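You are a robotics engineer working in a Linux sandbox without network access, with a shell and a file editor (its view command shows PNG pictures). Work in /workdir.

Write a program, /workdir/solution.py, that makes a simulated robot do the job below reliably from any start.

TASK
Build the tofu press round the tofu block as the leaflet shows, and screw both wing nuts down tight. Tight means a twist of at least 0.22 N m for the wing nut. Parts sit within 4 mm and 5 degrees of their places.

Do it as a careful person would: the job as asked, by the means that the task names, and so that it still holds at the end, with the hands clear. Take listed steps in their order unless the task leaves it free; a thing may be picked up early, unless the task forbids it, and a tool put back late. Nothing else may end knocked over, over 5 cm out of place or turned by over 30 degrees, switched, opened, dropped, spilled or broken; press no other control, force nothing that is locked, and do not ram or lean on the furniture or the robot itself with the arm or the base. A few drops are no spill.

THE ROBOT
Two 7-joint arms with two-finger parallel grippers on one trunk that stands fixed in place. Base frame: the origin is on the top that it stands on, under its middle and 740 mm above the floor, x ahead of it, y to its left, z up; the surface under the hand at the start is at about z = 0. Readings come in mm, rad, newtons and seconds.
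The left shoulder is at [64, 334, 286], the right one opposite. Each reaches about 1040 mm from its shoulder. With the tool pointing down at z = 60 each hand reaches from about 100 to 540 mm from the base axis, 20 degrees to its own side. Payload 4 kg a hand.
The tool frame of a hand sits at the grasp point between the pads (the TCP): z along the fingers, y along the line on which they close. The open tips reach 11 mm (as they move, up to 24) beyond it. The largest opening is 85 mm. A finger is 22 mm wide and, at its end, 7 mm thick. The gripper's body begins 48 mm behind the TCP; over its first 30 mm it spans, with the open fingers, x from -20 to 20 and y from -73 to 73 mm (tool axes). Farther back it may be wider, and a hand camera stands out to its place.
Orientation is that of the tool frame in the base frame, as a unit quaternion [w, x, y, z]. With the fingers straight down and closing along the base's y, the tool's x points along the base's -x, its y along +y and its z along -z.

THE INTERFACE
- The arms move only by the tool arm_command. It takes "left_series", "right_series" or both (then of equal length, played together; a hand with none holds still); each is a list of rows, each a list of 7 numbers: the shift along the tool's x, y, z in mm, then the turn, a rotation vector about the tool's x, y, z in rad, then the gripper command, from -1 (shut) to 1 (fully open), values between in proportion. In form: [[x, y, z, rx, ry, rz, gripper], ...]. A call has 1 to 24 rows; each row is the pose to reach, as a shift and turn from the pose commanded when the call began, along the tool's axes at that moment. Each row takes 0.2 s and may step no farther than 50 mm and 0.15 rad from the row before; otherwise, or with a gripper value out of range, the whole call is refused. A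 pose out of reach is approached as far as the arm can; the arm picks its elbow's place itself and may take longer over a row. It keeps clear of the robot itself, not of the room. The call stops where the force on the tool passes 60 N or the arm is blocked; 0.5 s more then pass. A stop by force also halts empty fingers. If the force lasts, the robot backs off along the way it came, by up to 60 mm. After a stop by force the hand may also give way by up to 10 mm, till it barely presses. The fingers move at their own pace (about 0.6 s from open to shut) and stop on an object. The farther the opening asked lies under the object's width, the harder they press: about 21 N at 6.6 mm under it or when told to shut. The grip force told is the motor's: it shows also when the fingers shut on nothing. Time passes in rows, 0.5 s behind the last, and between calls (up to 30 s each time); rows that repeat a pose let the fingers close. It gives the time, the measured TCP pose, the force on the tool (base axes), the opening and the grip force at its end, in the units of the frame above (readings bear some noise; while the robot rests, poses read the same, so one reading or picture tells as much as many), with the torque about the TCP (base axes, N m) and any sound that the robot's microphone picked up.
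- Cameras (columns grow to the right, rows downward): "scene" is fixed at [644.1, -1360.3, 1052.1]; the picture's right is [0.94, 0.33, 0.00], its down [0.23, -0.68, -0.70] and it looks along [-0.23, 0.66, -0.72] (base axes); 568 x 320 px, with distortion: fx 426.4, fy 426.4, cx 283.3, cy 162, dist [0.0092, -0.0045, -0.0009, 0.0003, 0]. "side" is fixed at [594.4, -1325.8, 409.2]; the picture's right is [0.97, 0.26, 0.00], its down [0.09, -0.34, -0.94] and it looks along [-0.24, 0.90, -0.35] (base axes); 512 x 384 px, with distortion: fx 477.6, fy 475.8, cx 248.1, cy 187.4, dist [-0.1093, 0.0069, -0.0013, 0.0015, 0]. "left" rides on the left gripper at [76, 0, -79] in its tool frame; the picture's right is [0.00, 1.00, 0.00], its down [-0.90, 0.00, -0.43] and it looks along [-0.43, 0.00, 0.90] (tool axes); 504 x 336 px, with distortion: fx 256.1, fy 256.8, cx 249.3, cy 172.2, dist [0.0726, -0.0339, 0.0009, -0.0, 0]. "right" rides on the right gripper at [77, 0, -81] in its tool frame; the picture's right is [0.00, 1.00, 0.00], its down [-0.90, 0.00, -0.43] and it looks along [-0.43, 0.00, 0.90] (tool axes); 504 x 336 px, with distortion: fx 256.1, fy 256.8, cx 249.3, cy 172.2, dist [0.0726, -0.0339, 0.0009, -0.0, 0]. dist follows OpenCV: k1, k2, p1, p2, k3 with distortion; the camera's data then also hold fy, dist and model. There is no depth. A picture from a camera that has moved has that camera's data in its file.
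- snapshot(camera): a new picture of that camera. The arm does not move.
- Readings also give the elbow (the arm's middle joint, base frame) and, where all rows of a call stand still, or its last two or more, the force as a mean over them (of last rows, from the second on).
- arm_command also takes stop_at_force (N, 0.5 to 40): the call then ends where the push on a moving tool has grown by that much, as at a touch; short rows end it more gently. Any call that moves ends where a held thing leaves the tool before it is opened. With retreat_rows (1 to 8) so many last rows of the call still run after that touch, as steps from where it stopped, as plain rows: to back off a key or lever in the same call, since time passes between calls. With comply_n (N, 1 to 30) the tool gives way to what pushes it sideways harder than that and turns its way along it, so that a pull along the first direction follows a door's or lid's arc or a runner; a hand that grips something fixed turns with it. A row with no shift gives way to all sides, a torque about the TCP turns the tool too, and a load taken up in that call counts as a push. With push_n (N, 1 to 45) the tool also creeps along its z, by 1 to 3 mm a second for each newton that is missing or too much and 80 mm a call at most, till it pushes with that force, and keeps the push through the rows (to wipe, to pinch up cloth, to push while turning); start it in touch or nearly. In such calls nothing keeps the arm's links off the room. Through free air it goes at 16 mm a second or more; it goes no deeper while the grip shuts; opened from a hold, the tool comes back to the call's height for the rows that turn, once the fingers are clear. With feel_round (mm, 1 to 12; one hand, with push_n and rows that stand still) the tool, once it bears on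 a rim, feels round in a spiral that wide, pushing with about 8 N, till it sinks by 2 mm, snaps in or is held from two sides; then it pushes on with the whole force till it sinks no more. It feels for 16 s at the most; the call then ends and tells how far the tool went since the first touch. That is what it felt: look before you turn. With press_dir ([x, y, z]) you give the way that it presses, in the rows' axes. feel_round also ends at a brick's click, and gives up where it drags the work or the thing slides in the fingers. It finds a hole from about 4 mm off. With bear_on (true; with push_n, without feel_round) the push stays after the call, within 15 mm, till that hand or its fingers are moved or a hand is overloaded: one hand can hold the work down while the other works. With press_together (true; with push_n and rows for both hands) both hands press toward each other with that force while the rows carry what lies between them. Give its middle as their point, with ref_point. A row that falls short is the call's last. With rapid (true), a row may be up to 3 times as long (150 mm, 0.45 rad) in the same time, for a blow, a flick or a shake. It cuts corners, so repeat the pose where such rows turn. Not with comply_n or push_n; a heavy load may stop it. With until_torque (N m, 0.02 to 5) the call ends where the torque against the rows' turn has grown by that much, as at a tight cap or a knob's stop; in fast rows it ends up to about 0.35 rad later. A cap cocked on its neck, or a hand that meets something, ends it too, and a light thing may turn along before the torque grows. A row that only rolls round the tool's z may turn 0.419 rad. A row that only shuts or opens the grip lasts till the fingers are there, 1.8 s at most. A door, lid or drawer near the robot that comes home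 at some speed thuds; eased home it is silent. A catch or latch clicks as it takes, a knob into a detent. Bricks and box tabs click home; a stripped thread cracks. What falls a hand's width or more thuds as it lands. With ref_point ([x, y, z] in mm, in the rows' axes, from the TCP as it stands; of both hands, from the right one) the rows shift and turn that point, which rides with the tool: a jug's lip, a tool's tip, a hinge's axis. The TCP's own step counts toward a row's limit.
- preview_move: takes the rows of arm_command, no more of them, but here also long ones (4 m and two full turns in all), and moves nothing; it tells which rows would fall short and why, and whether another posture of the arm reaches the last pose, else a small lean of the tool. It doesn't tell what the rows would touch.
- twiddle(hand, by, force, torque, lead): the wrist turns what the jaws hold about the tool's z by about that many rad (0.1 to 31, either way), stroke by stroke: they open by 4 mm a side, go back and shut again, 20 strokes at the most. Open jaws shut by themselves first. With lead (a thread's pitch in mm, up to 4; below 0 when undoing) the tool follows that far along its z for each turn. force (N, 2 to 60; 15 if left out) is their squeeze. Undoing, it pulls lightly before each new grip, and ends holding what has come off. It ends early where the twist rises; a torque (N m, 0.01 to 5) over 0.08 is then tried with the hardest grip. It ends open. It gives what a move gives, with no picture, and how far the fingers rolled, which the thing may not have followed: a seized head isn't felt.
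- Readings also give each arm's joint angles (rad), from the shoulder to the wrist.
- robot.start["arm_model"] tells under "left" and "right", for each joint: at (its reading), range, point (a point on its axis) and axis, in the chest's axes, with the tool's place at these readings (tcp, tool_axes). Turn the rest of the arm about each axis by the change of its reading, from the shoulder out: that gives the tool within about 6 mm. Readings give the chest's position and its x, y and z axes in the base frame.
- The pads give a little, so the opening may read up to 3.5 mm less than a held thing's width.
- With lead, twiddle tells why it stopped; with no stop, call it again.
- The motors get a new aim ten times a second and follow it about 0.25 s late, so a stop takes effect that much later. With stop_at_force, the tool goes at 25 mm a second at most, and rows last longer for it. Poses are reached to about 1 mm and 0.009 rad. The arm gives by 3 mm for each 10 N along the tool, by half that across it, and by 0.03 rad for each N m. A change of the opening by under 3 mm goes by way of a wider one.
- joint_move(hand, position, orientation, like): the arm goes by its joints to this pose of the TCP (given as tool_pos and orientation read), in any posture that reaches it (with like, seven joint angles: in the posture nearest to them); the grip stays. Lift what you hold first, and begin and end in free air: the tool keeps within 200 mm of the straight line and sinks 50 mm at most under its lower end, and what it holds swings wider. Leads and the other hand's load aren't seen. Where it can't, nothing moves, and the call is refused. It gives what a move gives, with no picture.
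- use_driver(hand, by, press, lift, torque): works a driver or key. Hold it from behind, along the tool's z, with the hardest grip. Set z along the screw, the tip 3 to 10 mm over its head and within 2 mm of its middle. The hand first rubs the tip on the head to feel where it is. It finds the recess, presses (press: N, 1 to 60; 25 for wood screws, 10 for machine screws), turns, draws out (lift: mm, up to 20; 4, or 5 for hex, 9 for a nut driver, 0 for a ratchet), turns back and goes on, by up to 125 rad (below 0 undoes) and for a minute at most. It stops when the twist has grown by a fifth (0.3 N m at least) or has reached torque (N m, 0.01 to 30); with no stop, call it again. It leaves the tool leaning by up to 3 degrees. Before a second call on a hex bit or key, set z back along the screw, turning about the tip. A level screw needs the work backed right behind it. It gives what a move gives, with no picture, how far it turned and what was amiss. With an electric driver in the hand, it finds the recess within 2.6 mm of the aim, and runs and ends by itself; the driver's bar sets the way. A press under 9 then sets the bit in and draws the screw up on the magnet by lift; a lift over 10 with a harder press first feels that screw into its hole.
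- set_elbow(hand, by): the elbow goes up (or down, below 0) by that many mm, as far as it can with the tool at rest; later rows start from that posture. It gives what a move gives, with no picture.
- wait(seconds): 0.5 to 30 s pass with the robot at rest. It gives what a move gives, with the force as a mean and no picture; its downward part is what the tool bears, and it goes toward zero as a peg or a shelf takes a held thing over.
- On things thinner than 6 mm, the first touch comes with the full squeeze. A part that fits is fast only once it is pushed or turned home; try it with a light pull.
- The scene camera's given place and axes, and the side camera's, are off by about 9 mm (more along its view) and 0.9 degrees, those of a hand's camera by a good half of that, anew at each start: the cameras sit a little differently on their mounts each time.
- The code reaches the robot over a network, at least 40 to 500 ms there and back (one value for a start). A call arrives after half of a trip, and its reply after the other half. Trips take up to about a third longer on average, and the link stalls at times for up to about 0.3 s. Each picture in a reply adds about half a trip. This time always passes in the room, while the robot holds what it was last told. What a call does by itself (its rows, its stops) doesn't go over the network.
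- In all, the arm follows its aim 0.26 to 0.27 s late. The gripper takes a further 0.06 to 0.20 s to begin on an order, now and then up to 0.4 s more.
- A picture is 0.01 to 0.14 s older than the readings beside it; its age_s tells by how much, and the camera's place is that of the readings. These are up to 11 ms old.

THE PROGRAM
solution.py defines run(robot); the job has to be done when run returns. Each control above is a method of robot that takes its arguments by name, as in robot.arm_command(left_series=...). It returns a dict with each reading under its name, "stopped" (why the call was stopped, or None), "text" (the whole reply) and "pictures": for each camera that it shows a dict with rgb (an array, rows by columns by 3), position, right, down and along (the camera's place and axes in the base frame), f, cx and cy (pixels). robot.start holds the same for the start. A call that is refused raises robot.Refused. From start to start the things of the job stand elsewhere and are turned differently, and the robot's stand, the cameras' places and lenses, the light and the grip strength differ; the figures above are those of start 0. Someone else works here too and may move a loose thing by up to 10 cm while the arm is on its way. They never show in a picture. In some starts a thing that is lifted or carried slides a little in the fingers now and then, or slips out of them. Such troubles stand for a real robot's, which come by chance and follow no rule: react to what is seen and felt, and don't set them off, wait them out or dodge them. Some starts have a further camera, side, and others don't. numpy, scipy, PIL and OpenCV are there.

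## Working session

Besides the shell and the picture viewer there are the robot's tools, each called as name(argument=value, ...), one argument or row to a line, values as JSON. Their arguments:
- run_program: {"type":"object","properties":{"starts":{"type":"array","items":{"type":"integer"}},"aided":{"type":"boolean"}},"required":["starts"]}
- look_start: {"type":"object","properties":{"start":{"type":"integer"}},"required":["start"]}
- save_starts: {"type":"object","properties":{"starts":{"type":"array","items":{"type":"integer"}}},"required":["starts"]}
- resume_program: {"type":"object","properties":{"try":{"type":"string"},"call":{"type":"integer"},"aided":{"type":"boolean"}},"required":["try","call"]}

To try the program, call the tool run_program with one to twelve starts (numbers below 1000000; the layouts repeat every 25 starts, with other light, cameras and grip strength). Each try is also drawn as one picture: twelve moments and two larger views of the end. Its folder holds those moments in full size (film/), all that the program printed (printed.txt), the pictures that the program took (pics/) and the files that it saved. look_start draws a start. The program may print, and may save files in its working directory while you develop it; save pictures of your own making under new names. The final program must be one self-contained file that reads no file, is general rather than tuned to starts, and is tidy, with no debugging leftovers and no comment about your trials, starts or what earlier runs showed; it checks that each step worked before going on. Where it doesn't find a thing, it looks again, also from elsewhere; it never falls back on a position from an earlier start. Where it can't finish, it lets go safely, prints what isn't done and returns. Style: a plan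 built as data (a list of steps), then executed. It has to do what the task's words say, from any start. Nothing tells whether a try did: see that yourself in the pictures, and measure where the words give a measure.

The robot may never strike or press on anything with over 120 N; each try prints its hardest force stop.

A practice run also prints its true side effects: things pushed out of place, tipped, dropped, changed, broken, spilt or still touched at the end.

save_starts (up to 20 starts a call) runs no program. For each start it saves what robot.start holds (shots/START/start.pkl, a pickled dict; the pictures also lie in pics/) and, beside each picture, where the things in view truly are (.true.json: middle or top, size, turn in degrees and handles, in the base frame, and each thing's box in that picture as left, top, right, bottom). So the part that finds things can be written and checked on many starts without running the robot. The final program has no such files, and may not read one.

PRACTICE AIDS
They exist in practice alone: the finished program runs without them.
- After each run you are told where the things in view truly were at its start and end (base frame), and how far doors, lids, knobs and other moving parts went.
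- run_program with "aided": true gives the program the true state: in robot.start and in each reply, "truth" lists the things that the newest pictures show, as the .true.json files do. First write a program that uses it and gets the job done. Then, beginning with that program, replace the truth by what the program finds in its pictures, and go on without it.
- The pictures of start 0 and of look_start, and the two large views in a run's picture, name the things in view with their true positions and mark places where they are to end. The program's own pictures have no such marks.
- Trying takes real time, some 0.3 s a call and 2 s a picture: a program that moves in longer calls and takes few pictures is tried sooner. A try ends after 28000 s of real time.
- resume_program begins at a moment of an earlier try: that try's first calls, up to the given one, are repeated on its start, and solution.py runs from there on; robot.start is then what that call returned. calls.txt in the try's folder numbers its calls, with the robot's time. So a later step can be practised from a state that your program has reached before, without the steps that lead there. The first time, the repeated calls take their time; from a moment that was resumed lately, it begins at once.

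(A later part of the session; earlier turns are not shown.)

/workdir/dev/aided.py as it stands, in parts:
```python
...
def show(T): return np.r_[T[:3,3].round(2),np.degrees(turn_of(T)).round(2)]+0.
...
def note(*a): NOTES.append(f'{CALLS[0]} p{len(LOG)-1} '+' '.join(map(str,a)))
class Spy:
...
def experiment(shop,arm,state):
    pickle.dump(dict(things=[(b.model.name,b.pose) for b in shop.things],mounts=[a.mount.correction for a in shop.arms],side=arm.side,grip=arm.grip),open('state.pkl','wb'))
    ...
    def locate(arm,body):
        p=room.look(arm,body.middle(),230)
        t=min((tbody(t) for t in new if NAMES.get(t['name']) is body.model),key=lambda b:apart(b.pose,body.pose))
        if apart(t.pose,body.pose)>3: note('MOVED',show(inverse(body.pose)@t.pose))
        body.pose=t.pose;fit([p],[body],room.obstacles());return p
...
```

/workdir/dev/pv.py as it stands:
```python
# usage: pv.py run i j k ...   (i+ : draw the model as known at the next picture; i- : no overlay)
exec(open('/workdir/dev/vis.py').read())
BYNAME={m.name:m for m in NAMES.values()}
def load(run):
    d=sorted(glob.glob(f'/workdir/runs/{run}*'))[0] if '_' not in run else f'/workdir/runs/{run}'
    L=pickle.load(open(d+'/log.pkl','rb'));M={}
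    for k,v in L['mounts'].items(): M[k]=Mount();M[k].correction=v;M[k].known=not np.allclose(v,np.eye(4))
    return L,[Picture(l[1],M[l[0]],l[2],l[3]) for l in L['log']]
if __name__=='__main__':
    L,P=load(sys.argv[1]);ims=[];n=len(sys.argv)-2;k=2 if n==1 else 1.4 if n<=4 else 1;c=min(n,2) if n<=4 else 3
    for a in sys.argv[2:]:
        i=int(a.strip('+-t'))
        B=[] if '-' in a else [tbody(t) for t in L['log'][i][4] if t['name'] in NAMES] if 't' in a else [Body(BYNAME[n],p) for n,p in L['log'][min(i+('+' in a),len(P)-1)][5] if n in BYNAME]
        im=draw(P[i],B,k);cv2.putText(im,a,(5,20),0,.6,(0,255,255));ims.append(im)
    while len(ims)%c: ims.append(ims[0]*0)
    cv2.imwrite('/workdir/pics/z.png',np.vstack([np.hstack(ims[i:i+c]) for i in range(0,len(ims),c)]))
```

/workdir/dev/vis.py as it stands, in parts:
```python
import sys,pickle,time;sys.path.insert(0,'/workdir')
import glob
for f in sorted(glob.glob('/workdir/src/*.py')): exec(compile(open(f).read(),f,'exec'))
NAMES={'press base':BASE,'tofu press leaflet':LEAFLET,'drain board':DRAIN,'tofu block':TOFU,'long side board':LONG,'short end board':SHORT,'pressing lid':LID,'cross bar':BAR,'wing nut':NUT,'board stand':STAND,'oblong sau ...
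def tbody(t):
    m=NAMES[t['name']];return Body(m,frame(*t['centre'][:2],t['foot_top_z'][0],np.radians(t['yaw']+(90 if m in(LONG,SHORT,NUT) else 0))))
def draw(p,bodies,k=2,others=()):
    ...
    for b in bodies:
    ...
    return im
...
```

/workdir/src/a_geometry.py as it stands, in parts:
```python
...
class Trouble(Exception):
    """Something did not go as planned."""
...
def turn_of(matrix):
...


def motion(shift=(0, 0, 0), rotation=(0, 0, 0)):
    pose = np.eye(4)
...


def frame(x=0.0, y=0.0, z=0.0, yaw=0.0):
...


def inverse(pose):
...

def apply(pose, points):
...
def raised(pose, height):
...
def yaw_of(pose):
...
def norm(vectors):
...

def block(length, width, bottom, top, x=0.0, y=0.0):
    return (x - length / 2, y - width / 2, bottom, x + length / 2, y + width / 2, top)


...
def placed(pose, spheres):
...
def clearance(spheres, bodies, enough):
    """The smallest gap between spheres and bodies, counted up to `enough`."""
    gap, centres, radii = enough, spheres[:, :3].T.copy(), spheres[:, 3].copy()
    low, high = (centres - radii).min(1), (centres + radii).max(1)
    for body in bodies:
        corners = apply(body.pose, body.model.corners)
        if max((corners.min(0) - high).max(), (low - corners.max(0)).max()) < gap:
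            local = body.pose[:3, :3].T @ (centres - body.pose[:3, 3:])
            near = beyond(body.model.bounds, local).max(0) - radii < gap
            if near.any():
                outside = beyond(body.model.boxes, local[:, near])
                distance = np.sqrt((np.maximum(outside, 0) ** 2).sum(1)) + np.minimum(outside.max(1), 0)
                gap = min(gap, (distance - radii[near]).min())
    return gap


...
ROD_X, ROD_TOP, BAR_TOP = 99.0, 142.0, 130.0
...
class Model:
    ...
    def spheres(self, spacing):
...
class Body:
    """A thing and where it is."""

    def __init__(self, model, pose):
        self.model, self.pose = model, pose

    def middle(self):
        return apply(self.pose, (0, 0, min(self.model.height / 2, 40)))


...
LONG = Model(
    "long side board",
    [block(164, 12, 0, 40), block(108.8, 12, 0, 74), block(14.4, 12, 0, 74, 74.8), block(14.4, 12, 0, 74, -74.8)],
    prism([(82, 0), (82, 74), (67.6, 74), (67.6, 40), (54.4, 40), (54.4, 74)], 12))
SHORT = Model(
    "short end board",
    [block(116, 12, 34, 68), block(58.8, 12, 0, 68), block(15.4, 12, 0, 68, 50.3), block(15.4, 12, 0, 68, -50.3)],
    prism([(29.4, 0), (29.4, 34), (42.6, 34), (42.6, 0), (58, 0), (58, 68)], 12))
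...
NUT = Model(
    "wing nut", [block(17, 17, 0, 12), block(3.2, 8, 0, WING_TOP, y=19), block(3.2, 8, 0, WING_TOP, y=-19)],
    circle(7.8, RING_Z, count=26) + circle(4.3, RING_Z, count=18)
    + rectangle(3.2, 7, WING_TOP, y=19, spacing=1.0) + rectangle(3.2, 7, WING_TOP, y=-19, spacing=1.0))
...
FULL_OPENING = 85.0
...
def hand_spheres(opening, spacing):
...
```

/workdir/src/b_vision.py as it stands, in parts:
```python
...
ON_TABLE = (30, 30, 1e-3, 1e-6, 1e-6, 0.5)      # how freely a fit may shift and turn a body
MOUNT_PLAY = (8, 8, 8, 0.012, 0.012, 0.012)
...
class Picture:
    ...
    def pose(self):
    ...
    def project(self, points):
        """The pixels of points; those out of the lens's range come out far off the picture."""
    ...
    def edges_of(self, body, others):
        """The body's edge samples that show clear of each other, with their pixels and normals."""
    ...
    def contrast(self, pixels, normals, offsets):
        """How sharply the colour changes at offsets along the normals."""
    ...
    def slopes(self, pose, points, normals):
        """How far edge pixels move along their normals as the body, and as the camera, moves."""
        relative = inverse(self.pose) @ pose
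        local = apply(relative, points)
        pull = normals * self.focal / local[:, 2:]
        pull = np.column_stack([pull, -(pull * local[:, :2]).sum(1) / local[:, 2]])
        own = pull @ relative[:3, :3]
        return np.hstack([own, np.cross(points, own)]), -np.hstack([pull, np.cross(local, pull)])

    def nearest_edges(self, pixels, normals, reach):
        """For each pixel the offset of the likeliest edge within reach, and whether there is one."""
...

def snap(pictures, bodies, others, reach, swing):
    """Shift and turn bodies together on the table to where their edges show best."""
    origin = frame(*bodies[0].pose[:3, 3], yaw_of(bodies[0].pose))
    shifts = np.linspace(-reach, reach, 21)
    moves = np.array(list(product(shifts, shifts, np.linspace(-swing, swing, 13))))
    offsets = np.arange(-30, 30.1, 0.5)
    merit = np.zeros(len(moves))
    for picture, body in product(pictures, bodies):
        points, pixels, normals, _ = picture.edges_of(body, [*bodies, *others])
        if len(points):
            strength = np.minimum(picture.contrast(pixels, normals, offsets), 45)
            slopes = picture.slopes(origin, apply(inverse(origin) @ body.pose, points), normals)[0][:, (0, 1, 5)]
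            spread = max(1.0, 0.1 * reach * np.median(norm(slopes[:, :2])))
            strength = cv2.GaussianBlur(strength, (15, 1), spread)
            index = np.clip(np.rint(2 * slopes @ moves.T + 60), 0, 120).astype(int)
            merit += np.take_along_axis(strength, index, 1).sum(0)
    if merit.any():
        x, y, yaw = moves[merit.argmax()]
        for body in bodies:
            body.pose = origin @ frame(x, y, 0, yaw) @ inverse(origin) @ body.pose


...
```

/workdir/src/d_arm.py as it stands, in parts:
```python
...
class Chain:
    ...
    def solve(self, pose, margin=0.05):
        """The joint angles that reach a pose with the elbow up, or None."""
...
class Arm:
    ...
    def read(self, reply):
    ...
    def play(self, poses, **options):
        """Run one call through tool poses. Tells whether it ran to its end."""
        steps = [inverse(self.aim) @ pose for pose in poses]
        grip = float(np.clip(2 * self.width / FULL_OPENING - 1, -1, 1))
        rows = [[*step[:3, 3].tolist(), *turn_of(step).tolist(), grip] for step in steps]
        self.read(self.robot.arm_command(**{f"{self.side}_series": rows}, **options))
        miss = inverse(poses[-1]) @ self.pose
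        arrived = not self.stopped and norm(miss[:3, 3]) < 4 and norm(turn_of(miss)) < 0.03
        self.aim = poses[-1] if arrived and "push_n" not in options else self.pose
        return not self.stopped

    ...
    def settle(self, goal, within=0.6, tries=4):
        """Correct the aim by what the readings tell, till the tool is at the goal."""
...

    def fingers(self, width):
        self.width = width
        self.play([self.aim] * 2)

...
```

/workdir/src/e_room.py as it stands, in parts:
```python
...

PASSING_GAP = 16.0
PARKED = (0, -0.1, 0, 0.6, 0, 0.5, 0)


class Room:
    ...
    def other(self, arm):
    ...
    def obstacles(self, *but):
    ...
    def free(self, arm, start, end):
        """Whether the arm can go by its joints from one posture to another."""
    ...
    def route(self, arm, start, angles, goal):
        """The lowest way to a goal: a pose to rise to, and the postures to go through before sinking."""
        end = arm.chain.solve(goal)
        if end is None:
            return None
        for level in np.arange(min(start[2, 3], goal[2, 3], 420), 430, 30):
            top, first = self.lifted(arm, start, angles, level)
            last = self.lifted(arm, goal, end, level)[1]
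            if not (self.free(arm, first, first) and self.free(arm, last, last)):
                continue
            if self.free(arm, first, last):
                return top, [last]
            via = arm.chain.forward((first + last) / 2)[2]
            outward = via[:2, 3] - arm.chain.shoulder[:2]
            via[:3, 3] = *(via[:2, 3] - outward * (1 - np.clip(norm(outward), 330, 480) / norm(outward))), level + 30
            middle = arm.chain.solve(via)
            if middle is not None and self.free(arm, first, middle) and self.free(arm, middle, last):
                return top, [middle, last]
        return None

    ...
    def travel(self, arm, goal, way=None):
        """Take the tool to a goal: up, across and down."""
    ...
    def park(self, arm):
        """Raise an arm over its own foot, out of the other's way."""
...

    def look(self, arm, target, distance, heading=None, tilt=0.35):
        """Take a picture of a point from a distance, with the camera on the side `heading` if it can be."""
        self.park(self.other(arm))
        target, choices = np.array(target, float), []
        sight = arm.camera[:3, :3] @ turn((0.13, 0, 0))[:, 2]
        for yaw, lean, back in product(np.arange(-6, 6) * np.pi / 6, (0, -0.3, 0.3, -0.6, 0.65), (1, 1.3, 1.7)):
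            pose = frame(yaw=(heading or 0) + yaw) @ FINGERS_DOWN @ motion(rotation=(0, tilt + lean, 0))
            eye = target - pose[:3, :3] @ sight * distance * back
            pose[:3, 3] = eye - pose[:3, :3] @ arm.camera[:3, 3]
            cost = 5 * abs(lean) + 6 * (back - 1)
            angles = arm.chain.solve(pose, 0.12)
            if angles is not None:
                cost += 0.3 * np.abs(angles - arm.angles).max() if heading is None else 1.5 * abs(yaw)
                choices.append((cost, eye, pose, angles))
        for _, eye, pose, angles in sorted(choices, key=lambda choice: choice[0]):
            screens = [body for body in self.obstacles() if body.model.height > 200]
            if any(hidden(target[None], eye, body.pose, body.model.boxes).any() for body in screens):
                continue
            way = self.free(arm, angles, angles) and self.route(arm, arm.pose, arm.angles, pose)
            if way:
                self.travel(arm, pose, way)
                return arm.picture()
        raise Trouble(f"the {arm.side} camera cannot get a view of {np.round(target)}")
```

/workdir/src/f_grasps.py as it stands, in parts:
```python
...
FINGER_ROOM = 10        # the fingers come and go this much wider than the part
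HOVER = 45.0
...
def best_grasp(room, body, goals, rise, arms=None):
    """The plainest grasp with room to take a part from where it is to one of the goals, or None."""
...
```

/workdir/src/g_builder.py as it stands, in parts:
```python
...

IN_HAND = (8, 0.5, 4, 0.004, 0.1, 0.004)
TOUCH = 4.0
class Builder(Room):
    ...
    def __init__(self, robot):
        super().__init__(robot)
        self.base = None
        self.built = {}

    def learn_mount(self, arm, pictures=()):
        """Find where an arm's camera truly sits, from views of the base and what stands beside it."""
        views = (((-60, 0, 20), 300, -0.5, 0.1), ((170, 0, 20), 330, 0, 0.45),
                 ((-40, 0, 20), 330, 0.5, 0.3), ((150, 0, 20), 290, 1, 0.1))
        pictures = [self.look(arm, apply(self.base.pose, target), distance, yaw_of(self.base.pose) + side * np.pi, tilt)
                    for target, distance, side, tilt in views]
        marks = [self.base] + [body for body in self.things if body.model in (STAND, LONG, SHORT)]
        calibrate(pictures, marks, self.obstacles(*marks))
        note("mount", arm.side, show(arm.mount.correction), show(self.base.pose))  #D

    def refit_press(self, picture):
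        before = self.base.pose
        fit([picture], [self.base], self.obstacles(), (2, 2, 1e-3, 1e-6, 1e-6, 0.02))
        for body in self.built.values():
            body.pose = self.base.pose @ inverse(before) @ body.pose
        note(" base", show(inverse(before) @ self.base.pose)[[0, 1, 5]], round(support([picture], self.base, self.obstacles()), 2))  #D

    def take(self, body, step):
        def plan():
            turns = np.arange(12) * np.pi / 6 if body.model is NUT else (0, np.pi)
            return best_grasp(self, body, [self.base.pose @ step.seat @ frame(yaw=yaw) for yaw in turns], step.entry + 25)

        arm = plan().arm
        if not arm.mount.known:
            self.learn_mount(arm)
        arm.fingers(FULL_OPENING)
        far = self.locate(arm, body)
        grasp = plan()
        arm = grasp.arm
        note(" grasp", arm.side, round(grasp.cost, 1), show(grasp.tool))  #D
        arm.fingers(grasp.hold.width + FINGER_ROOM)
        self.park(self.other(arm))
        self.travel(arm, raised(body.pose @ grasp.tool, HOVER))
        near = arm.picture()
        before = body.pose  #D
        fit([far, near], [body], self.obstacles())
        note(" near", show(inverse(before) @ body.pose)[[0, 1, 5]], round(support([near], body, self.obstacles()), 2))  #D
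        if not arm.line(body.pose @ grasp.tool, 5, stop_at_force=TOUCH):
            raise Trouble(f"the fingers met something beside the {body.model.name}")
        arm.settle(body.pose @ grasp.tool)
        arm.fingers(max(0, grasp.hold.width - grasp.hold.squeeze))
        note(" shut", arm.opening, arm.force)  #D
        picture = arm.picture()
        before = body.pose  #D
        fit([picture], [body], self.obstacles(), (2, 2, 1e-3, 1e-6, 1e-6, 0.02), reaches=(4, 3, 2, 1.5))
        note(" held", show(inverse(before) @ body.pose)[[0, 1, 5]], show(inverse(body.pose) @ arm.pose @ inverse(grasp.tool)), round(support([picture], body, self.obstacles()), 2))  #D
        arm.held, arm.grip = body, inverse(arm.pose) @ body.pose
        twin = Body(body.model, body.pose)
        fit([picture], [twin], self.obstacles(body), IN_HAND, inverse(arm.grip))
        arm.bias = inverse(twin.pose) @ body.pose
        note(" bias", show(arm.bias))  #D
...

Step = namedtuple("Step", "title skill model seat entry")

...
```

View /workdir/pics/z.png

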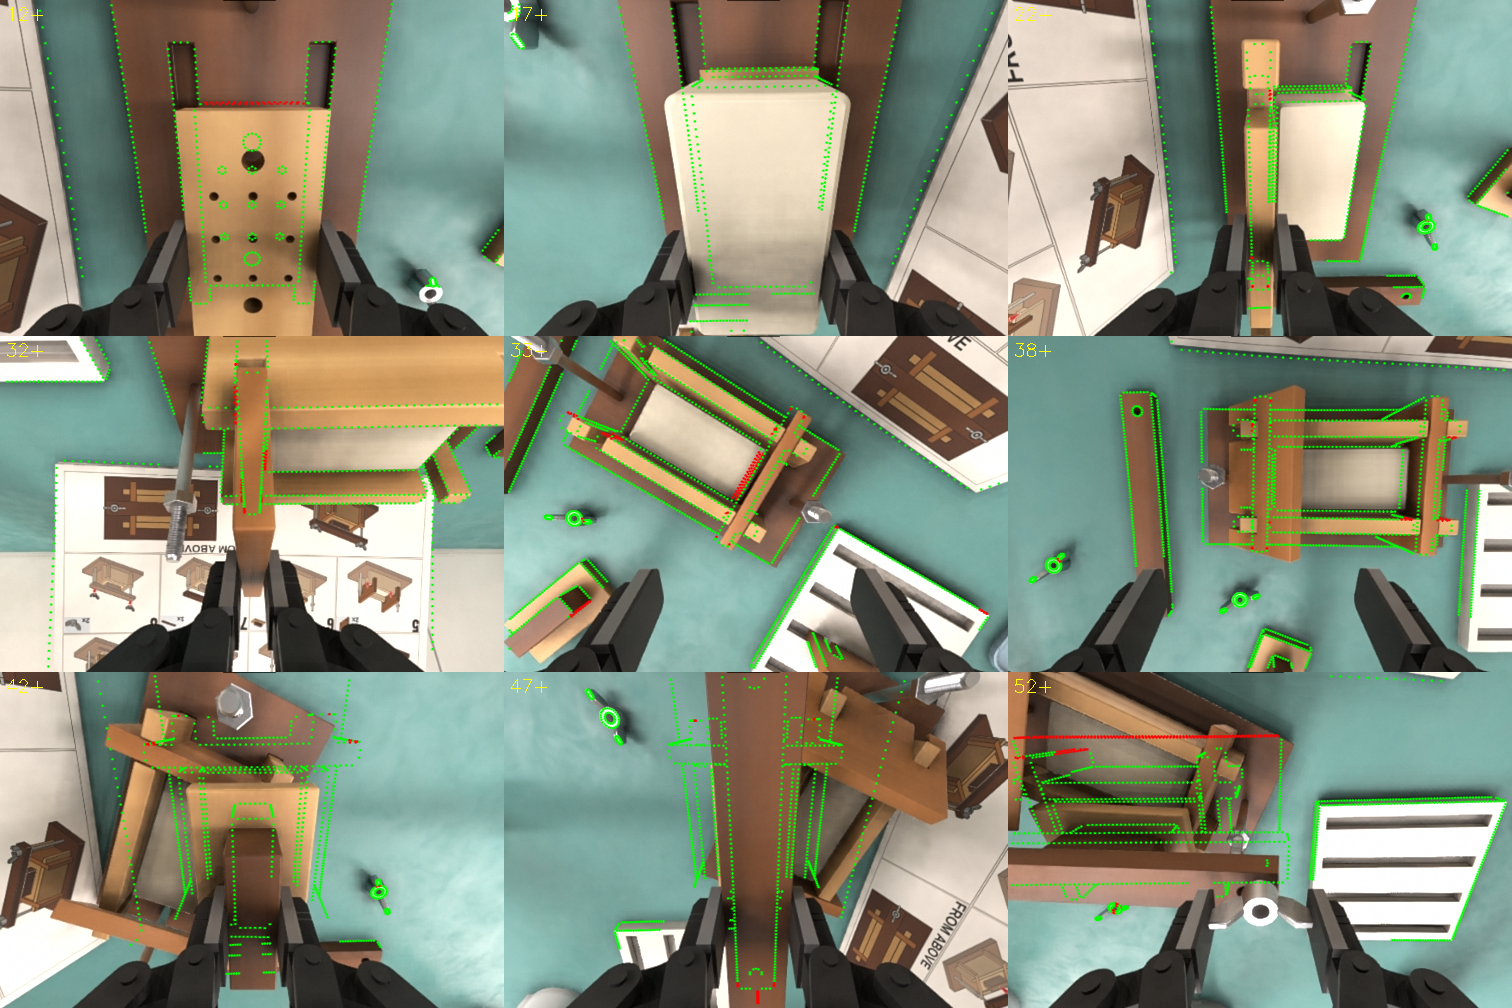

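```bash
cd /workdir
python3 - <<'EOF'
p='src/a_geometry.py';s=open(p).read()
s=s.replace('''    """A thing and where it is."""

    def __init__(self, model, pose):
        self.model, self.pose = model, pose
''','''    """A thing, where it is and what rides on it."""

    def __init__(self, model, pose):
        self.model, self.pose, self.load = model, pose, []

    def move(self, pose):
        for part in self.load:
            part.pose = pose @ inverse(self.pose) @ part.pose
        self.pose = pose
''')
open(p,'w').write(s)
p='src/b_vision.py';s=open(p).read()
a=s.index("def snap(")
s=s[:a]+'''def sightings(pictures, body, others):
    """For each picture, the edges that it should show of a body and its load; the points in the base frame."""
    for picture, part in product(pictures, [body, *body.load]):
        points, *rest = picture.edges_of(part, [body, *body.load, *others])
        if len(points):
            yield picture, apply(part.pose, points), *rest


def snap(pictures, body, others, reach, swing):
    """Shift and turn a body on the table to where its edges show best."""
    origin = frame(*body.pose[:3, 3], yaw_of(body.pose))
    shifts = np.linspace(-reach, reach, 21)
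    moves = np.array(list(product(shifts, shifts, np.linspace(-swing, swing, 13))))
    offsets = np.arange(-40, 40.1, 0.5)
    merit = np.zeros(len(moves))
    for picture, points, pixels, normals, _ in sightings(pictures, body, others):
        strength = np.minimum(picture.contrast(pixels, normals, offsets), 45)
        slopes = picture.slopes(origin, points, normals)[0][:, (0, 1, 5)]
        strength = cv2.GaussianBlur(strength, (15, 1), max(1.0, 0.1 * reach * np.median(norm(slopes[:, :2]))))
        index = np.clip(np.rint(2 * slopes @ moves.T + 80), 0, 160).astype(int)
        merit += np.take_along_axis(strength, index, 1).sum(0)
    if merit.any():
        x, y, yaw = moves[merit.argmax()]
        body.move(origin @ frame(x, y, 0, yaw) @ inverse(origin) @ body.pose)


def fit(pictures, bodies, others, play=ON_TABLE, pivot=np.eye(4), mount=None, reaches=(3, 2, 1.5)):
    """Refine the poses of bodies, and a camera's mount if given, from the edges in pictures.

    `play` is how far each body may be off in the six ways to move about `pivot`, a frame within its own.
    """
    stiffness = 1 / np.array(list(play) * len(bodies) + list(MOUNT_PLAY)) ** 2
    moved = np.zeros(len(stiffness))
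    for reach in reaches:
        rows, misses, trust = [], [], []
        for index, body in enumerate(bodies):
            for picture, points, pixels, normals, clear in sightings(pictures, body, [*bodies, *others]):
                offsets, found = picture.nearest_edges(pixels, normals, reach)
                of_body, of_camera = picture.slopes(body.pose @ pivot, points, normals)
                row = np.zeros((len(points), len(moved)))
                row[:, 6 * index:6 * index + 6] = of_body
                row[:, -6:] = of_camera * (picture.mount is mount)
                rows.append(row)
                misses.append(offsets)
                trust.append(found * np.where(clear, 1, 0.1))
        if not rows:
            return
        rows, misses, trust, step = np.vstack(rows), np.concatenate(misses), np.concatenate(trust), 0 * moved
        for scale in np.geomspace(reach, max(0.3, reach / 6), 8):
            weighted = rows.T * trust / (1 + ((misses - rows @ step) / scale) ** 2)
            step = np.linalg.solve(weighted @ rows + np.diag(stiffness), weighted @ misses - stiffness * moved)
        moved += step
        for body, move in zip(bodies, step.reshape(-1, 6)):
            body.move(body.pose @ pivot @ motion(move[:3], move[3:]) @ inverse(pivot))
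        if mount is not None:
            mount.correction = mount.correction @ motion(step[-6:-3], step[-3:])


def support(pictures, body, others):
    """The share of a body's visible edges that the pictures show where they should be."""
    hits = total = 0
    for picture, points, pixels, normals, clear in sightings(pictures, body, others):
        offsets, found = picture.nearest_edges(pixels, normals, 3.0)
        slack = 0.6 + 0.3 * picture.focal[0] / norm(points - picture.pose[:3, 3])
        hits += np.sum(found & (np.abs(offsets) < slack + ~clear))
        total += len(points)
    return hits / max(total, 15)


def calibrate(pictures, bodies, others):
    """Find a camera's mount from its pictures of the same bodies; the first of them has to show in all."""
    mount, lead, start = pictures[0].mount, bodies[0], bodies[0].pose
    marks, seen = lead.model.edges[::12, :3], []
    for picture in pictures:
        lead.move(start)
        snap([picture], lead, others, 30, 0.08)
        fit([picture], [lead], others, (30, 30, 8, 0.01, 0.01, 0.5), reaches=(5, 4, 3, 2))
        seen.append(picture.project(apply(lead.pose, marks)))

    def misses(values):
        mount.correction = motion(values[:3], values[3:6])
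        lead.move(start @ frame(*values[6:8], 0, values[8]))
        offsets = [picture.project(apply(lead.pose, marks)) - pixels for picture, pixels in zip(pictures, seen)]
        return np.append(0.3 * np.ravel(offsets), values[:6] / MOUNT_PLAY)

    misses(least_squares(misses, np.zeros(9), x_scale=(*MOUNT_PLAY, 8, 8, 0.02), loss="soft_l1").x)
    mount.known = True
    for body in bodies[1:]:
        snap(pictures, body, others, 5 if body.model in (LONG, SHORT) else 20, 0.1)
    fit(pictures, bodies, others, mount=mount, reaches=(3, 2, 1.5, 1.5))


'''
s=s.replace('''        """How far edge pixels move along their normals as the body, and as the camera, moves."""
        relative = inverse(self.pose) @ pose
        local = apply(relative, points)
''','''        """How far edge pixels move along their normals as a frame that carries them, and as the camera, moves."""
        relative, points = inverse(self.pose) @ pose, apply(inverse(pose), points)
        local = apply(relative, points)
''')
open(p,'w').write(s)

p='src/d_arm.py';s=open(p).read()
a=s.index("        miss = inverse(poses[-1]) @ self.pose");b=s.index("    def fingers(")
s=s[:a]+'''        if not self.stopped and "push_n" not in options:
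            self.aim = poses[-1]
        elif "row's line" in str(self.stopped):
            way = [between(a, b, share) for a, b in zip([self.aim, *poses], poses) for share in np.linspace(0, 1, 30)]
            self.aim = min(way, key=lambda pose: distance(pose, self.pose))
        else:
            self.aim = self.pose
        if distance(self.aim, self.pose) > 6:
            self.aim = self.pose
        return not self.stopped

    def line(self, goal, stride=20.0, **options):
        """Move straight to a pose, by at most `stride` a row."""
        step = inverse(self.aim) @ goal
        count = int(max(norm(step[:3, 3]) / stride, norm(turn_of(step)) / 0.1)) + 1
        poses = [between(self.aim, goal, k / count) for k in range(1, count + 1)]
        return all(self.play(poses[k:k + 24], **options) for k in range(0, count, 24))

'''+s[b:]
open(p,'w').write(s)
p='src/a_geometry.py';s=open(p).read()
s=s.replace('''def block(length''','''def distance(pose, other):
    """How far two poses are apart, a turn counted as at the end of a 60 mm lever."""
    step = inverse(pose) @ other
    return np.hypot(norm(step[:3, 3]), 60 * norm(cv2.Rodrigues(step[:3, :3])[0].ravel()))


def between(pose, other, share):
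    step = inverse(pose) @ other
    return pose @ motion(share * step[:3, 3], share * cv2.Rodrigues(step[:3, :3])[0].ravel())


def block(length''',1)
s=s.replace("""                distance = np.sqrt((np.maximum(outside, 0) ** 2).sum(1)) + np.minimum(outside.max(1), 0)
                gap = min(gap, (distance - radii[near]).min())""","""                gaps = np.sqrt((np.maximum(outside, 0) ** 2).sum(1)) + np.minimum(outside.max(1), 0)
                gap = min(gap, (gaps - radii[near]).min())""")
open(p,'w').write(s)
p='src/e_room.py';s=open(p).read()
s=s.replace("""        for level in np.arange(min(start[2, 3], goal[2, 3], 420), 430, 30):
""","""        hang = max(pose[2, 3] - arm.spheres(posture)[:, 2].min() for pose, posture in ((start, angles), (goal, end)))
        for level in np.arange(np.clip(min(start[2, 3], goal[2, 3]), CRUISE + hang, 420), 430, 30):
""")
s=s.replace("PASSING_GAP = 16.0\n","PASSING_GAP = 16.0\nCRUISE = ROD_TOP + 22       # what travels stays above this height\n")
s=s.replace("""            way = self.free(arm, angles, angles) and self.route""","""            if clearance(placed(pose, hand_spheres(FULL_OPENING, 16.0)), self.obstacles(), PASSING_GAP) < PASSING_GAP:
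                continue
            way = self.free(arm, angles, angles) and self.route""")
s=s.replace("def look(self, arm, target, distance,","def look(self, arm, target, reach,").replace("sight * distance * back","sight * reach * back")
open(p,'w').write(s)

p='src/g_builder.py';s=open(p).read()
a=s.index("    def refit_press");b=s.index("Step = namedtuple")
s=s[:a]+'''    def refit_press(self, picture):
        before = self.base.pose
        fit([picture], [self.base], self.obstacles(), NUDGED)
        seen = support([picture], self.base, self.obstacles())
        if seen < 0.8:
            near = self.base.pose
            snap([picture], self.base, self.obstacles(), 15, 0.1)
            fit([picture], [self.base], self.obstacles())
            note(" base lost", seen)  #D
            if support([picture], self.base, self.obstacles()) < seen + 0.05:
                self.base.move(near)
        note(" base", show(inverse(before) @ self.base.pose)[[0, 1, 5]], round(support([picture], self.base, self.obstacles()), 2))  #D
        if support([picture], self.base, self.obstacles()) < 0.55:
            raise Trouble("the press is not where it was")

    def take(self, body, step):
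        def plan():
            turns = np.arange(12) * np.pi / 6 if body.model is NUT else (0, np.pi)
            return best_grasp(self, body, [self.base.pose @ step.seat @ frame(yaw=yaw) for yaw in turns], step.entry + 25)

        arm = plan().arm
        if not arm.mount.known:
            self.learn_mount(arm)
        far = self.locate(arm, body)
        grasp = plan()
        arm = grasp.arm
        note(" grasp", arm.side, round(grasp.cost, 1), round(np.degrees(np.arccos(-grasp.tool[2, 2]))))  #D
        arm.fingers(grasp.hold.width + FINGER_ROOM)
        self.park(self.other(arm))
        self.travel(arm, raised(body.pose @ grasp.tool, HOVER))
        near = arm.picture()
        before = body.pose  #D
        fit([far, near], [body], self.obstacles())
        note(" near", show(inverse(before) @ body.pose)[[0, 1, 5]], round(support([near], body, self.obstacles()), 2))  #D
        if support([near], body, self.obstacles()) < 0.6:
            raise Trouble(f"the {body.model.name} is not where it was")
        if not arm.line(body.pose @ grasp.tool, 5, stop_at_force=TOUCH):
            raise Trouble(f"the fingers met something beside the {body.model.name}")
        arm.fingers(max(0, grasp.hold.width - grasp.hold.squeeze))
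        note(" shut", arm.opening, arm.force)  #D
        arm.held, arm.grip = body, centred(inverse(arm.pose) @ body.pose, inverse(grasp.tool))
        arm.line(raised(arm.aim, HOVER), 8)
        return grasp

    def check_grip(self, arm):
        body, picture = arm.held, arm.picture()
        options = []
        for play in (FIRM, SLIPPED):
            body.pose = arm.pose @ arm.grip
            fit([picture], [body], self.obstacles(), play, inverse(arm.grip), reaches=(5, 3, 2, 1.5))
            options.append((support([picture], body, self.obstacles()), body.pose))
            note(" slip", show(inverse(arm.pose @ arm.grip) @ body.pose), round(options[-1][0], 2), arm.opening)  #D
        body.pose = options[int(options[1][0] > options[0][0] + 0.1)][1]
        arm.grip = inverse(arm.pose) @ body.pose
        self.refit_press(picture)

    def set_down(self, step):
        body = next(b for b in self.things if b.model is step.model and b not in self.base.load)
        grasp = self.take(body, step)
        arm, seat = grasp.arm, inverse(self.base.pose) @ grasp.goal

        def goal(height):
            return raised(self.base.pose @ seat @ inverse(arm.grip), height)

        def proud():
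            return (arm.pose @ arm.grip)[2, 3] - seat[2, 3]

        def state(word):  #D
            note(" " + word, show(inverse(self.base.pose @ seat) @ arm.pose @ arm.grip), arm.force, str(arm.stopped)[30:50])  #D

        self.travel(arm, goal(step.entry + 25))
        for _ in range(4):
            self.check_grip(arm)
            if step.model is NUT:  #D
                return experiment(self, arm, state)  #D
            arm.line(goal(step.entry + 6), 5, stop_at_force=TOUCH)
            arm.line(goal(-2), 2, stop_at_force=TOUCH)
            state("down")  #D
            if proud() > 1.8:
                arm.play([arm.aim] * 4, push_n=8, feel_round=3)
                state("felt")  #D
                arm.line(raised(arm.aim, -proud() - 2), 2, stop_at_force=2 * TOUCH)
                state("down")  #D
            if proud() < 1.8:
                break
            arm.line(raised(arm.aim, step.entry + 25 - proud()), 4)
        else:
            raise Trouble("does not go in")
        body.pose = self.base.pose @ seat
        arm.fingers(grasp.hold.width + FINGER_ROOM)
        arm.held = None
        arm.line(raised(arm.aim, HOVER), 8)
        picture = self.look(arm, body.middle(), 230)
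        self.base.load.append(body)
        self.refit_press(picture)
        fit([picture], [body], self.obstacles())
        note(" set", show(inverse(self.base.pose @ seat) @ body.pose)[[0, 1, 5]], round(support([picture], body, self.obstacles()), 2))  #D


def centred(grip, planned):
    """A part's pose in the tool frame after the pads have squared and centred it."""
    miss = grip @ inverse(planned)
    return motion(miss[:3, 3] * (1, 0, 1), turn_of(miss) * (0, 1, 0)) @ planned


'''+s[b:]
s=s.replace("IN_HAND = (8, 0.5, 4, 0.004, 0.1, 0.004)","NUDGED = (2, 2, 1e-3, 1e-6, 1e-6, 0.02)\nFIRM = (0.15, 0.1, 0.01, 1e-4, 1e-4, 0.001)\nSLIPPED = (8, 0.3, 4, 0.002, 0.1, 0.002)")
s=s.replace("        self.built = {}\n","").replace("self.obstacles(*marks)","self.obstacles()")
open(p,'w').write(s)
EOF
./build.sh dev/aided.py
```

```text
(no output)
```

run_program(
  starts=[13,119,114],
  aided=true,
)

```text
start 13: the program ran to its end; ended at 430 s after 146 calls; force stops 0; side effects: tp end0 is still touched; picture: runs/012_start13/film.png
truly, at the start (base frame, mm): drain board middle [390.0, 306.0, 8.0], turned -19.0 degrees; tofu block middle [394.0, -435.0, 22.0], turned -9.0 degrees; long side board middle [302.0, -254.0, 43.0], turned 0.0 degrees; long side board middle [350.0, -254.0, 43.0], turned 0.0 degrees; short end board middle [206.0, -254.0, 40.0], turned 0.0 degrees; short end board middle [254.0, -254.0, 40.0], turned 0.0 degrees; pressing lid middle [141.0, 50.0, 20.0], turned 159.0 degrees; cross bar middle [340.0, 180.0, 8.0], turned 2.0 degrees; wing nut middle [281.0, 280.0, 11.0], turned 129.0 degrees; wing nut middle [240.0, 83.0, 11.0], turned 113.0 degrees; tofu press leaflet middle [586.0, -67.0, 133.0], turned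 -94.0 degrees; press base middle [370.0, 0.0, 71.0], turned -90.0 degrees; board stand middle [278.0, -254.0, 8.0], turned -90.0 degrees; oblong saucer middle [394.0, -435.0, 5.0], turned -6.0 degrees
truly, at the end (base frame, mm): drain board middle [371.0, -3.0, 30.0], turned -90.0 degrees; tofu block middle [370.0, -2.0, 56.0], turned 90.0 degrees; long side board middle [417.0, -2.0, 53.0], turned 0.0 degrees; long side board middle [334.0, -2.0, 53.0], turned 0.0 degrees; short end board middle [387.0, -64.0, 114.0], turned 90.0 degrees; short end board middle [254.0, -254.0, 40.0], turned 0.0 degrees; pressing lid middle [141.0, 50.0, 20.0], turned 159.0 degrees; cross bar middle [340.0, 180.0, 8.0], turned 2.0 degrees; wing nut middle [281.0, 280.0, 11.0], turned 129.0 degrees; wing nut middle [240.0, 83.0, 11.0], turned 113.0 degrees; press base middle [370.0, -2.0, 71.0], turned -90.0 degrees; tofu press leaflet middle [586.0, -67.0, 133.0], turned -94.0 degrees; board stand middle [278.0, -254.0, 8.0], turned -90.0 degrees; oblong saucer middle [394.0, -435.0, 5.0], turned -6.0 degrees

start 119: the program ran to its end; ended at 105 s after 31 calls; force stops 0; side effects: none; picture: runs/012_start119/film.png
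truly, at the start (base frame, mm): drain board middle [339.0, 214.0, 8.0], turned 160.0 degrees; tofu block middle [339.0, -512.0, 18.0], turned 160.0 degrees; long side board middle [385.0, -240.0, 43.0], turned -1.0 degrees; long side board middle [433.0, -242.0, 43.0], turned -1.0 degrees; short end board middle [289.0, -238.0, 40.0], turned -1.0 degrees; short end board middle [337.0, -239.0, 40.0], turned -1.0 degrees; pressing lid middle [179.0, -137.0, 20.0], turned 34.0 degrees; cross bar middle [137.0, 141.0, 8.0], turned -167.0 degrees; wing nut middle [200.0, 250.0, 11.0], turned -114.0 degrees; wing nut middle [265.0, 11.0, 11.0], turned 36.0 degrees; tofu press leaflet middle [589.0, 38.0, 133.0], turned -91.0 degrees; press base middle [370.0, 0.0, 71.0], turned -90.0 degrees; board stand middle [361.0, -240.0, 8.0], turned -91.0 degrees; oblong saucer middle [310.0, -415.0, 5.0], turned 0.0 degrees
truly, at the end (base frame, mm): drain board middle [339.0, 214.0, 8.0], turned 160.0 degrees; tofu block middle [339.0, -512.0, 18.0], turned 160.0 degrees; long side board middle [385.0, -240.0, 43.0], turned -1.0 degrees; long side board middle [433.0, -242.0, 43.0], turned -1.0 degrees; short end board middle [289.0, -238.0, 40.0], turned -1.0 degrees; short end board middle [337.0, -239.0, 40.0], turned -1.0 degrees; pressing lid middle [179.0, -137.0, 20.0], turned 34.0 degrees; cross bar middle [137.0, 141.0, 8.0], turned -167.0 degrees; wing nut middle [200.0, 250.0, 11.0], turned -114.0 degrees; wing nut middle [265.0, 11.0, 11.0], turned 36.0 degrees; press base middle [370.0, 0.0, 71.0], turned -90.0 degrees; tofu press leaflet middle [589.0, 38.0, 133.0], turned -91.0 degrees

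start 114: the program ran to its end; ended at 603 s after 224 calls; force stops 0; side effects: tp end1 is still touched; picture: runs/012_start114/film.png
truly, at the start (base frame, mm): drain board middle [188.0, -28.0, 8.0], turned -61.0 degrees; tofu block middle [365.0, -532.0, 18.0], turned -58.0 degrees; long side board middle [589.0, -396.0, 43.0], turned 42.0 degrees; long side board middle [625.0, -364.0, 43.0], turned 42.0 degrees; short end board middle [517.0, -459.0, 40.0], turned 42.0 degrees; short end board middle [553.0, -428.0, 40.0], turned 42.0 degrees; pressing lid middle [391.0, -316.0, 20.0], turned -47.0 degrees; cross bar middle [151.0, -142.0, 8.0], turned -28.0 degrees; wing nut middle [285.0, -409.0, 11.0], turned 103.0 degrees; wing nut middle [328.0, -33.0, 11.0], turned -37.0 degrees; tofu press leaflet middle [547.0, 54.0, 133.0], turned -34.0 degrees; press base middle [438.0, -198.0, 71.0], turned -45.0 degrees; board stand middle [571.0, -412.0, 8.0], turned -48.0 degrees; oblong saucer middle [690.0, -534.0, 5.0], turned 45.0 degrees
truly, at the end (base frame, mm): drain board middle [431.0, -214.0, 30.0], turned -43.0 degrees; tofu block middle [429.0, -214.0, 56.0], turned -43.0 degrees; long side board middle [454.0, -188.0, 53.0], turned 47.0 degrees; long side board middle [405.0, -241.0, 53.0], turned 47.0 degrees; short end board middle [475.0, -255.0, 56.0], turned 137.0 degrees; short end board middle [383.0, -174.0, 113.0], turned 137.0 degrees; pressing lid middle [391.0, -316.0, 20.0], turned -47.0 degrees; cross bar middle [151.0, -142.0, 8.0], turned -28.0 degrees; wing nut middle [285.0, -409.0, 11.0], turned 103.0 degrees; wing nut middle [328.0, -33.0, 11.0], turned -37.0 degrees; press base middle [431.0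, -214.0, 71.0], turned -43.0 degrees; tofu press leaflet middle [547.0, 54.0, 133.0], turned -34.0 degrees; board stand middle [571.0, -412.0, 8.0], turned -48.0 degrees
```

```bash
cd /workdir; for d in runs/012*; do echo $d; grep -E "felt|lost|MOVED|Error|Trouble|set|mount" $d/notes.txt; tail -3 $d/notes.txt; done
```

```text
runs/012_start114
24 p8 mount right [ 3.13  3.46 -7.2   0.24 -0.2   0.05] [ 438.32 -197.44    0.      0.      0.    -44.99]
47 p12  set [-0.07  0.27 -0.17] 0.95
71 p16  set [0.04 0.12 0.18] 1.0
90 p19  felt [-1.32  0.76  4.21  0.58 -0.3  -0.29] [-4.   1.9  8.5] 
96 p20  felt [-1.24  0.88  2.62 -0.53  1.55 -0.5 ] [ 0.4  0.7 -0.3]  it sank and bears a
102 p21  felt [-0.94  0.3   1.4  -0.32  0.14 -1.05] [ 4.4 -4.3  6.6] 
109 p22  set [ 0.27  0.35 -0.43] 0.8
128 p25  felt [-1.22 -0.9   4.2  -0.42 -0.03 -0.15] [ 0.8 -0.1  1.3]  it sank and bears a
134 p26  felt [-0.74  1.66  3.82 -1.33  0.96  0.38] [ 7.5 -5.9  7.4] 
137 p27  base lost 0.7700534759358288
140 p27  felt [-2.26  1.71  2.42 -0.25  2.26 -1.03] [ 0.7 -0.5 -0.1]  it sank and bears a
146 p28  felt [-1.22  1.68  1.79 -0.68  1.46 -0.61] [ 0.  -0.5  1.2]  it sank and bears a
153 p29  base lost 0.7929078014184398
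153 p29  set [ 0.2   0.37 -0.3 ] 0.82
172 p32  felt [-1.01 -0.05 30.42  0.31  4.02 -0.09] [ 0.1 -0.5  1.6]  it sank and bears a
178 p33  felt [ 3.28  0.32  1.79  1.01  0.95 -1.68] [6.2 4.3 5.5] 
185 p34  base lost 0.7422680412371134
185 p34  set [ 1.82  0.09 -0.84] 0.86
204 p37  felt [14.59  3.15 11.4  -1.8  -0.18  3.36] [ 7.5 -7.9  9.2] 
207 p38  base lost 0.25793650793650796
210 p38  felt [-0.81  0.58 11.18 -1.32  0.22 -0.17] [ 1.2 -0.6 -0.1]  it sank and bears a
213 p39  base lost 0.4363295880149813
216 p39  felt [ 8.84 -0.07 36.14 -0.77  0.54  0.38] [ 3.4 -1.1  5.8] 
219 p40  base lost 0.45935727788279773
222 p40  felt [ 1.61 -1.71  7.11 -2.3   1.93 -0.59] [ 1.2  0.2 -0.8]  it sank and bears a
  File "solution.py", line 947, in set_down
    raise Trouble("does not go in")
<run_path>.Trouble: does not go in
    raise Trouble("does not go in")
<run_path>.Trouble: does not go in

runs/012_start119
23 p8 mount right [ -5.9    2.63 -15.23   0.58   0.58   0.12] [368.91  -8.89   0.     0.     0.   -90.77]
  File "solution.py", line 918, in set_down
    raise Trouble(f"the {body.model.name} is not where it was")
<run_path>.Trouble: the drain board is not where it was
    raise Trouble(f"the {body.model.name} is not where it was")
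<run_path>.Trouble: the drain board is not where it was

runs/012_start13
23 p8 mount right [-0.64 -3.67  0.4   0.05 -0.22  0.21] [369.94   0.32   0.     0.     0.   -89.98]
47 p12  set [ 0.61  0.38 -0.15] 0.92
71 p16  set [0.04 0.2  0.  ] 1.0
90 p19  felt [-4.01 -0.58  1.4  -0.12  1.03 -0.95] [ 1.  -4.5  8. ] 
97 p20  base lost 0.7785977859778598
97 p20  set [ 0.73  0.3  -0.39] 0.94
116 p23  felt [-1.03  1.04 -0.5  -0.4  -0.41  0.36] [ 3.1 -0.6  7.5] 
123 p24  set [-0.53  0.36  0.16] 0.94
140 p27  base lost 0.6330275229357798
143 p27  felt [-14.96  -0.28  35.5   -0.2    1.04  -0.26] [-0.3  0.1  0.5]  it sank and bears a
146 p28  base lost 0.46607669616519176
  File "solution.py", line 932, in set_down
    raise Trouble("the press is not where it was")
<run_path>.Trouble: the press is not where it was
    raise Trouble("the press is not where it was")
<run_path>.Trouble: the press is not where it was
```

```bash
cd /workdir; sed -n '/far long/,/Traceback/p' runs/012_start13/notes.txt; echo; sed -n '/far long/,/second short/p' runs/012_start114/notes.txt | grep -v slip; python3 dev/pv.py 012_start13 20+ 24+ 27t 28t; sed -n '138,146p' runs/012_start13/calls.txt | cut -c1-250
```

```text
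71 p16 far long board into its groove
75 p17  grasp right 4.3 0
80 p18  near [ 0.01  0.16 -0.08] 0.92
82 p18  shut 11.8 [0.2 0.1 0.1]
87 p19  slip [-0.02  0.04  0.    0.    0.    0.  ] 0.67 11.8
87 p19  slip [-2.81  0.28  2.31  0.03  1.51 -0.02] 0.85 11.8
87 p19  base [ 0.08 -0.1  -0.04] 0.93
89 p19  down [ 0.4   0.05  5.78 -0.29 -0.11  0.19] [-0.7 -0.8 -0.7] : the force on the t
90 p19  felt [-4.01 -0.58  1.4  -0.12  1.03 -0.95] [ 1.  -4.5  8. ] 
91 p19  down [-3.51 -0.59  1.3  -0.12  1.03 -0.78] [ 1.8 -0.3  0.3]  the force on the to
97 p20  base lost 0.7785977859778598
97 p20  base [ 0.95  0.53 -0.27] 0.78
97 p20  set [ 0.73  0.3  -0.39] 0.94
97 p20 near long board into its groove
101 p21  grasp right 4.3 0
106 p22  near [ 0.    0.1  -0.01] 0.97
108 p22  shut 11.9 [ 0.2  0.2 -0.6]
113 p23  slip [0.06 0.02 0.   0.   0.   0.01] 0.84 11.9
113 p23  slip [ 0.23 -0.03  0.37 -0.01  0.06  0.02] 0.85 11.9
113 p23  base [-0.32  0.15  0.13] 0.86
115 p23  down [0.77 0.48 4.3  0.16 0.   0.04] [ 0.  -0.2 -0.5] : the force on the t
116 p23  felt [-1.03  1.04 -0.5  -0.4  -0.41  0.36] [ 3.1 -0.6  7.5] 
117 p23  down [-0.93  1.04 -0.6  -0.4  -0.41  0.36] [ 2.3 -2.2 11.2] 
123 p24  base [ 1.24 -0.2   0.18] 0.82
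123 p24  set [-0.53  0.36  0.16] 0.94
123 p24 first short board over the long ones
127 p25  grasp right 7.0 37
132 p26  near [ 0.66  0.06 -0.24] 1.0
134 p26  shut 12.0 [-0.6  0.3  0.3]
140 p27  slip [ 0.02 -0.1  -0.01 -0.02  0.   -0.02] 0.44 12.0
140 p27  slip [ 0.64 -0.51  0.7  -0.02 -0.11 -0.06] 0.94 12.0
140 p27  base lost 0.6330275229357798
140 p27  base [-0.49  0.26  0.03] 0.63
142 p27  down [-0.22 -0.41 34.87 -0.27 -0.3  -0.11] [-1.   0.   1.3]  the force on the to
143 p27  felt [-14.96  -0.28  35.5   -0.2    1.04  -0.26] [-0.3  0.1  0.5]  it sank and bears a
144 p27  down [-15.06  -0.34  35.5   -0.17   1.04  -0.15] [-0.8  0.7  1. ]  the force on the to
146 p28  slip [-0.01  0.02  0.01  0.    0.    0.01] 0.85 12.0
146 p28  slip [ 0.4   0.09 -0.37  0.02 -0.39  0.01] 0.92 12.0
146 p28  base lost 0.46607669616519176
146 p28  base [-0.16 -0.51 -0.5 ] 0.47
146 p28 Traceback (most recent call last):

71 p16 far long board into its groove
75 p17  grasp right 4.3 0
80 p18  near [ 0.02  0.71 -0.36] 0.89
82 p18  shut 12.0 [0.6 0.2 0.2]
87 p19  base [ 0.17 -0.32 -0.02] 0.83
89 p19  down [ 0.27 -0.55  4.9  -0.17  0.01 -0.03] [-0.4 -0.6 -0.1] : the force on the t
90 p19  felt [-1.32  0.76  4.21  0.58 -0.3  -0.29] [-4.   1.9  8.5] 
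91 p19  down [-1.41  0.15  4.41  0.26 -0.44 -0.18] [-1.1  1.8  1.5]  the force on the to
93 p20  base [ 0.78 -0.31  0.37] 0.87
95 p20  down [-2.52  0.75  5.5  -0.01  0.27 -0.5 ] [-0.5 -0.2 -0.6] : the force on the t
96 p20  felt [-1.24  0.88  2.62 -0.53  1.55 -0.5 ] [ 0.4  0.7 -0.3]  it sank and bears a
97 p20  down [-2.07  0.33  2.21 -0.38  1.48 -0.5 ] [ 1.4 -0.8 -0.2]  the force on the to
99 p21  base [-0.59 -0.06 -0.1 ] 0.88
101 p21  down [-2.11  0.74  4.2  -0.08  0.12 -0.18] [-0.5  0.3  0.9] : the force on the t
102 p21  felt [-0.94  0.3   1.4  -0.32  0.14 -1.05] [ 4.4 -4.3  6.6] 
103 p21  down [-0.46 -0.55  1.4  -0.37  0.25 -0.69] [ 0.4 -4.6 14.1] 
109 p22  base [-0.21  0.4  -0.08] 0.85
109 p22  set [ 0.27  0.35 -0.43] 0.8
109 p22 near long board into its groove
113 p23  grasp right 4.3 0
118 p24  near [ 0.18  0.33 -0.02] 0.96
120 p24  shut 11.8 [-0.1  0.4 -1.1]
125 p25  base [ 0.36 -0.32  0.03] 0.82
127 p25  down [ 0.37 -0.18  8.2  -0.12 -0.16 -0.25] [-0.9  0.1 -1. ] : the force on the t
128 p25  felt [-1.22 -0.9   4.2  -0.42 -0.03 -0.15] [ 0.8 -0.1  1.3]  it sank and bears a
129 p25  down [-1.08 -0.9   4.   -0.42 -0.03 -0.15] [-1.   0.4 -0.1]  the force on the to
131 p26  base [ 0.26  0.06 -0.04] 0.82
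133 p26  down [ 0.14  0.25  3.9  -0.11  0.1   0.02] [ 0.7 -0.8 -0.4] : the force on the t
134 p26  felt [-0.74  1.66  3.82 -1.33  0.96  0.38] [ 7.5 -5.9  7.4] 
135 p26  down [-1.07  1.29  3.31 -1.24  0.74  0.38] [0.5 0.  0. ]  the force on the to
137 p27  base lost 0.7700534759358288
137 p27  base [ 0.08 -0.44  0.14] 0.77
139 p27  down [-0.1   0.2   5.78  0.17 -0.29  0.06] [-0.4 -0.7 -0.5] : the force on the t
140 p27  felt [-2.26  1.71  2.42 -0.25  2.26 -1.03] [ 0.7 -0.5 -0.1]  it sank and bears a
141 p27  down [-2.47  1.5   2.02 -0.25  2.26 -1.03] [-0.2 -0.1  1.3]  the force on the to
143 p28  base [-0.37 -0.52 -0.4 ] 0.8
145 p28  down [-0.73 -0.59 10.27 -0.24  0.41  0.12] [ 0.4 -0.5  0.2] : the force on the t
146 p28  felt [-1.22  1.68  1.79 -0.68  1.46 -0.61] [ 0.  -0.5  1.2]  it sank and bears a
147 p28  down [-1.36  1.4   1.59 -0.68  1.46 -0.61] [-1.5 -0.2  7.1] 
153 p29  base lost 0.7929078014184398
153 p29  base [-0.57  0.1  -0.11] 0.79
153 p29  set [ 0.2   0.37 -0.3 ] 0.82
153 p29 first short board over the long ones
157 p30  grasp right 6.6 22
162 p31  near [-0.28 -0.4   0.02] 0.89
164 p31  shut 12.0 [ 0.4 -0.9  0.6]
169 p32  base [ 0.22 -0.18 -0.17] 0.91
171 p32  down [-0.42  0.51 35.96 -0.09  0.01  0.03] [1.  0.9 1.3]  the force on the to
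172 p32  felt [-1.01 -0.05 30.42  0.31  4.02 -0.09] [ 0.1 -0.5  1.6]  it sank and bears a
173 p32  down [-1.28 -0.19 30.42  0.17  3.96 -0.12] [-0.4 -0.7  0.3]  the force on the to
175 p33  base [ 0.13 -0.16  0.1 ] 0.88
177 p33  down [-0.07  0.07  2.81  0.22 -0.24 -0.23] [-0.1  0.9 -0.4] : the force on the t
178 p33  felt [ 3.28  0.32  1.79  1.01  0.95 -1.68] [6.2 4.3 5.5] 
179 p33  down [ 3.59 -0.01  1.22  0.63  0.2  -1.34] [ 6.3  5.8 10.8] 
185 p34  base lost 0.7422680412371134
185 p34  base [-0.91 -2.59 -0.81] 0.74
185 p34  set [ 1.82  0.09 -0.84] 0.86
185 p34 second short board over the long ones
138 409.5 s joint_move
139 413.7 s arm_command
140 414.0 s snapshot
141 416.4 s arm_command
142 418.1 s arm_command
143 426.0 s arm_command
144 427.7 s arm_command
145 429.8 s arm_command
146 430.1 s snapshot
```

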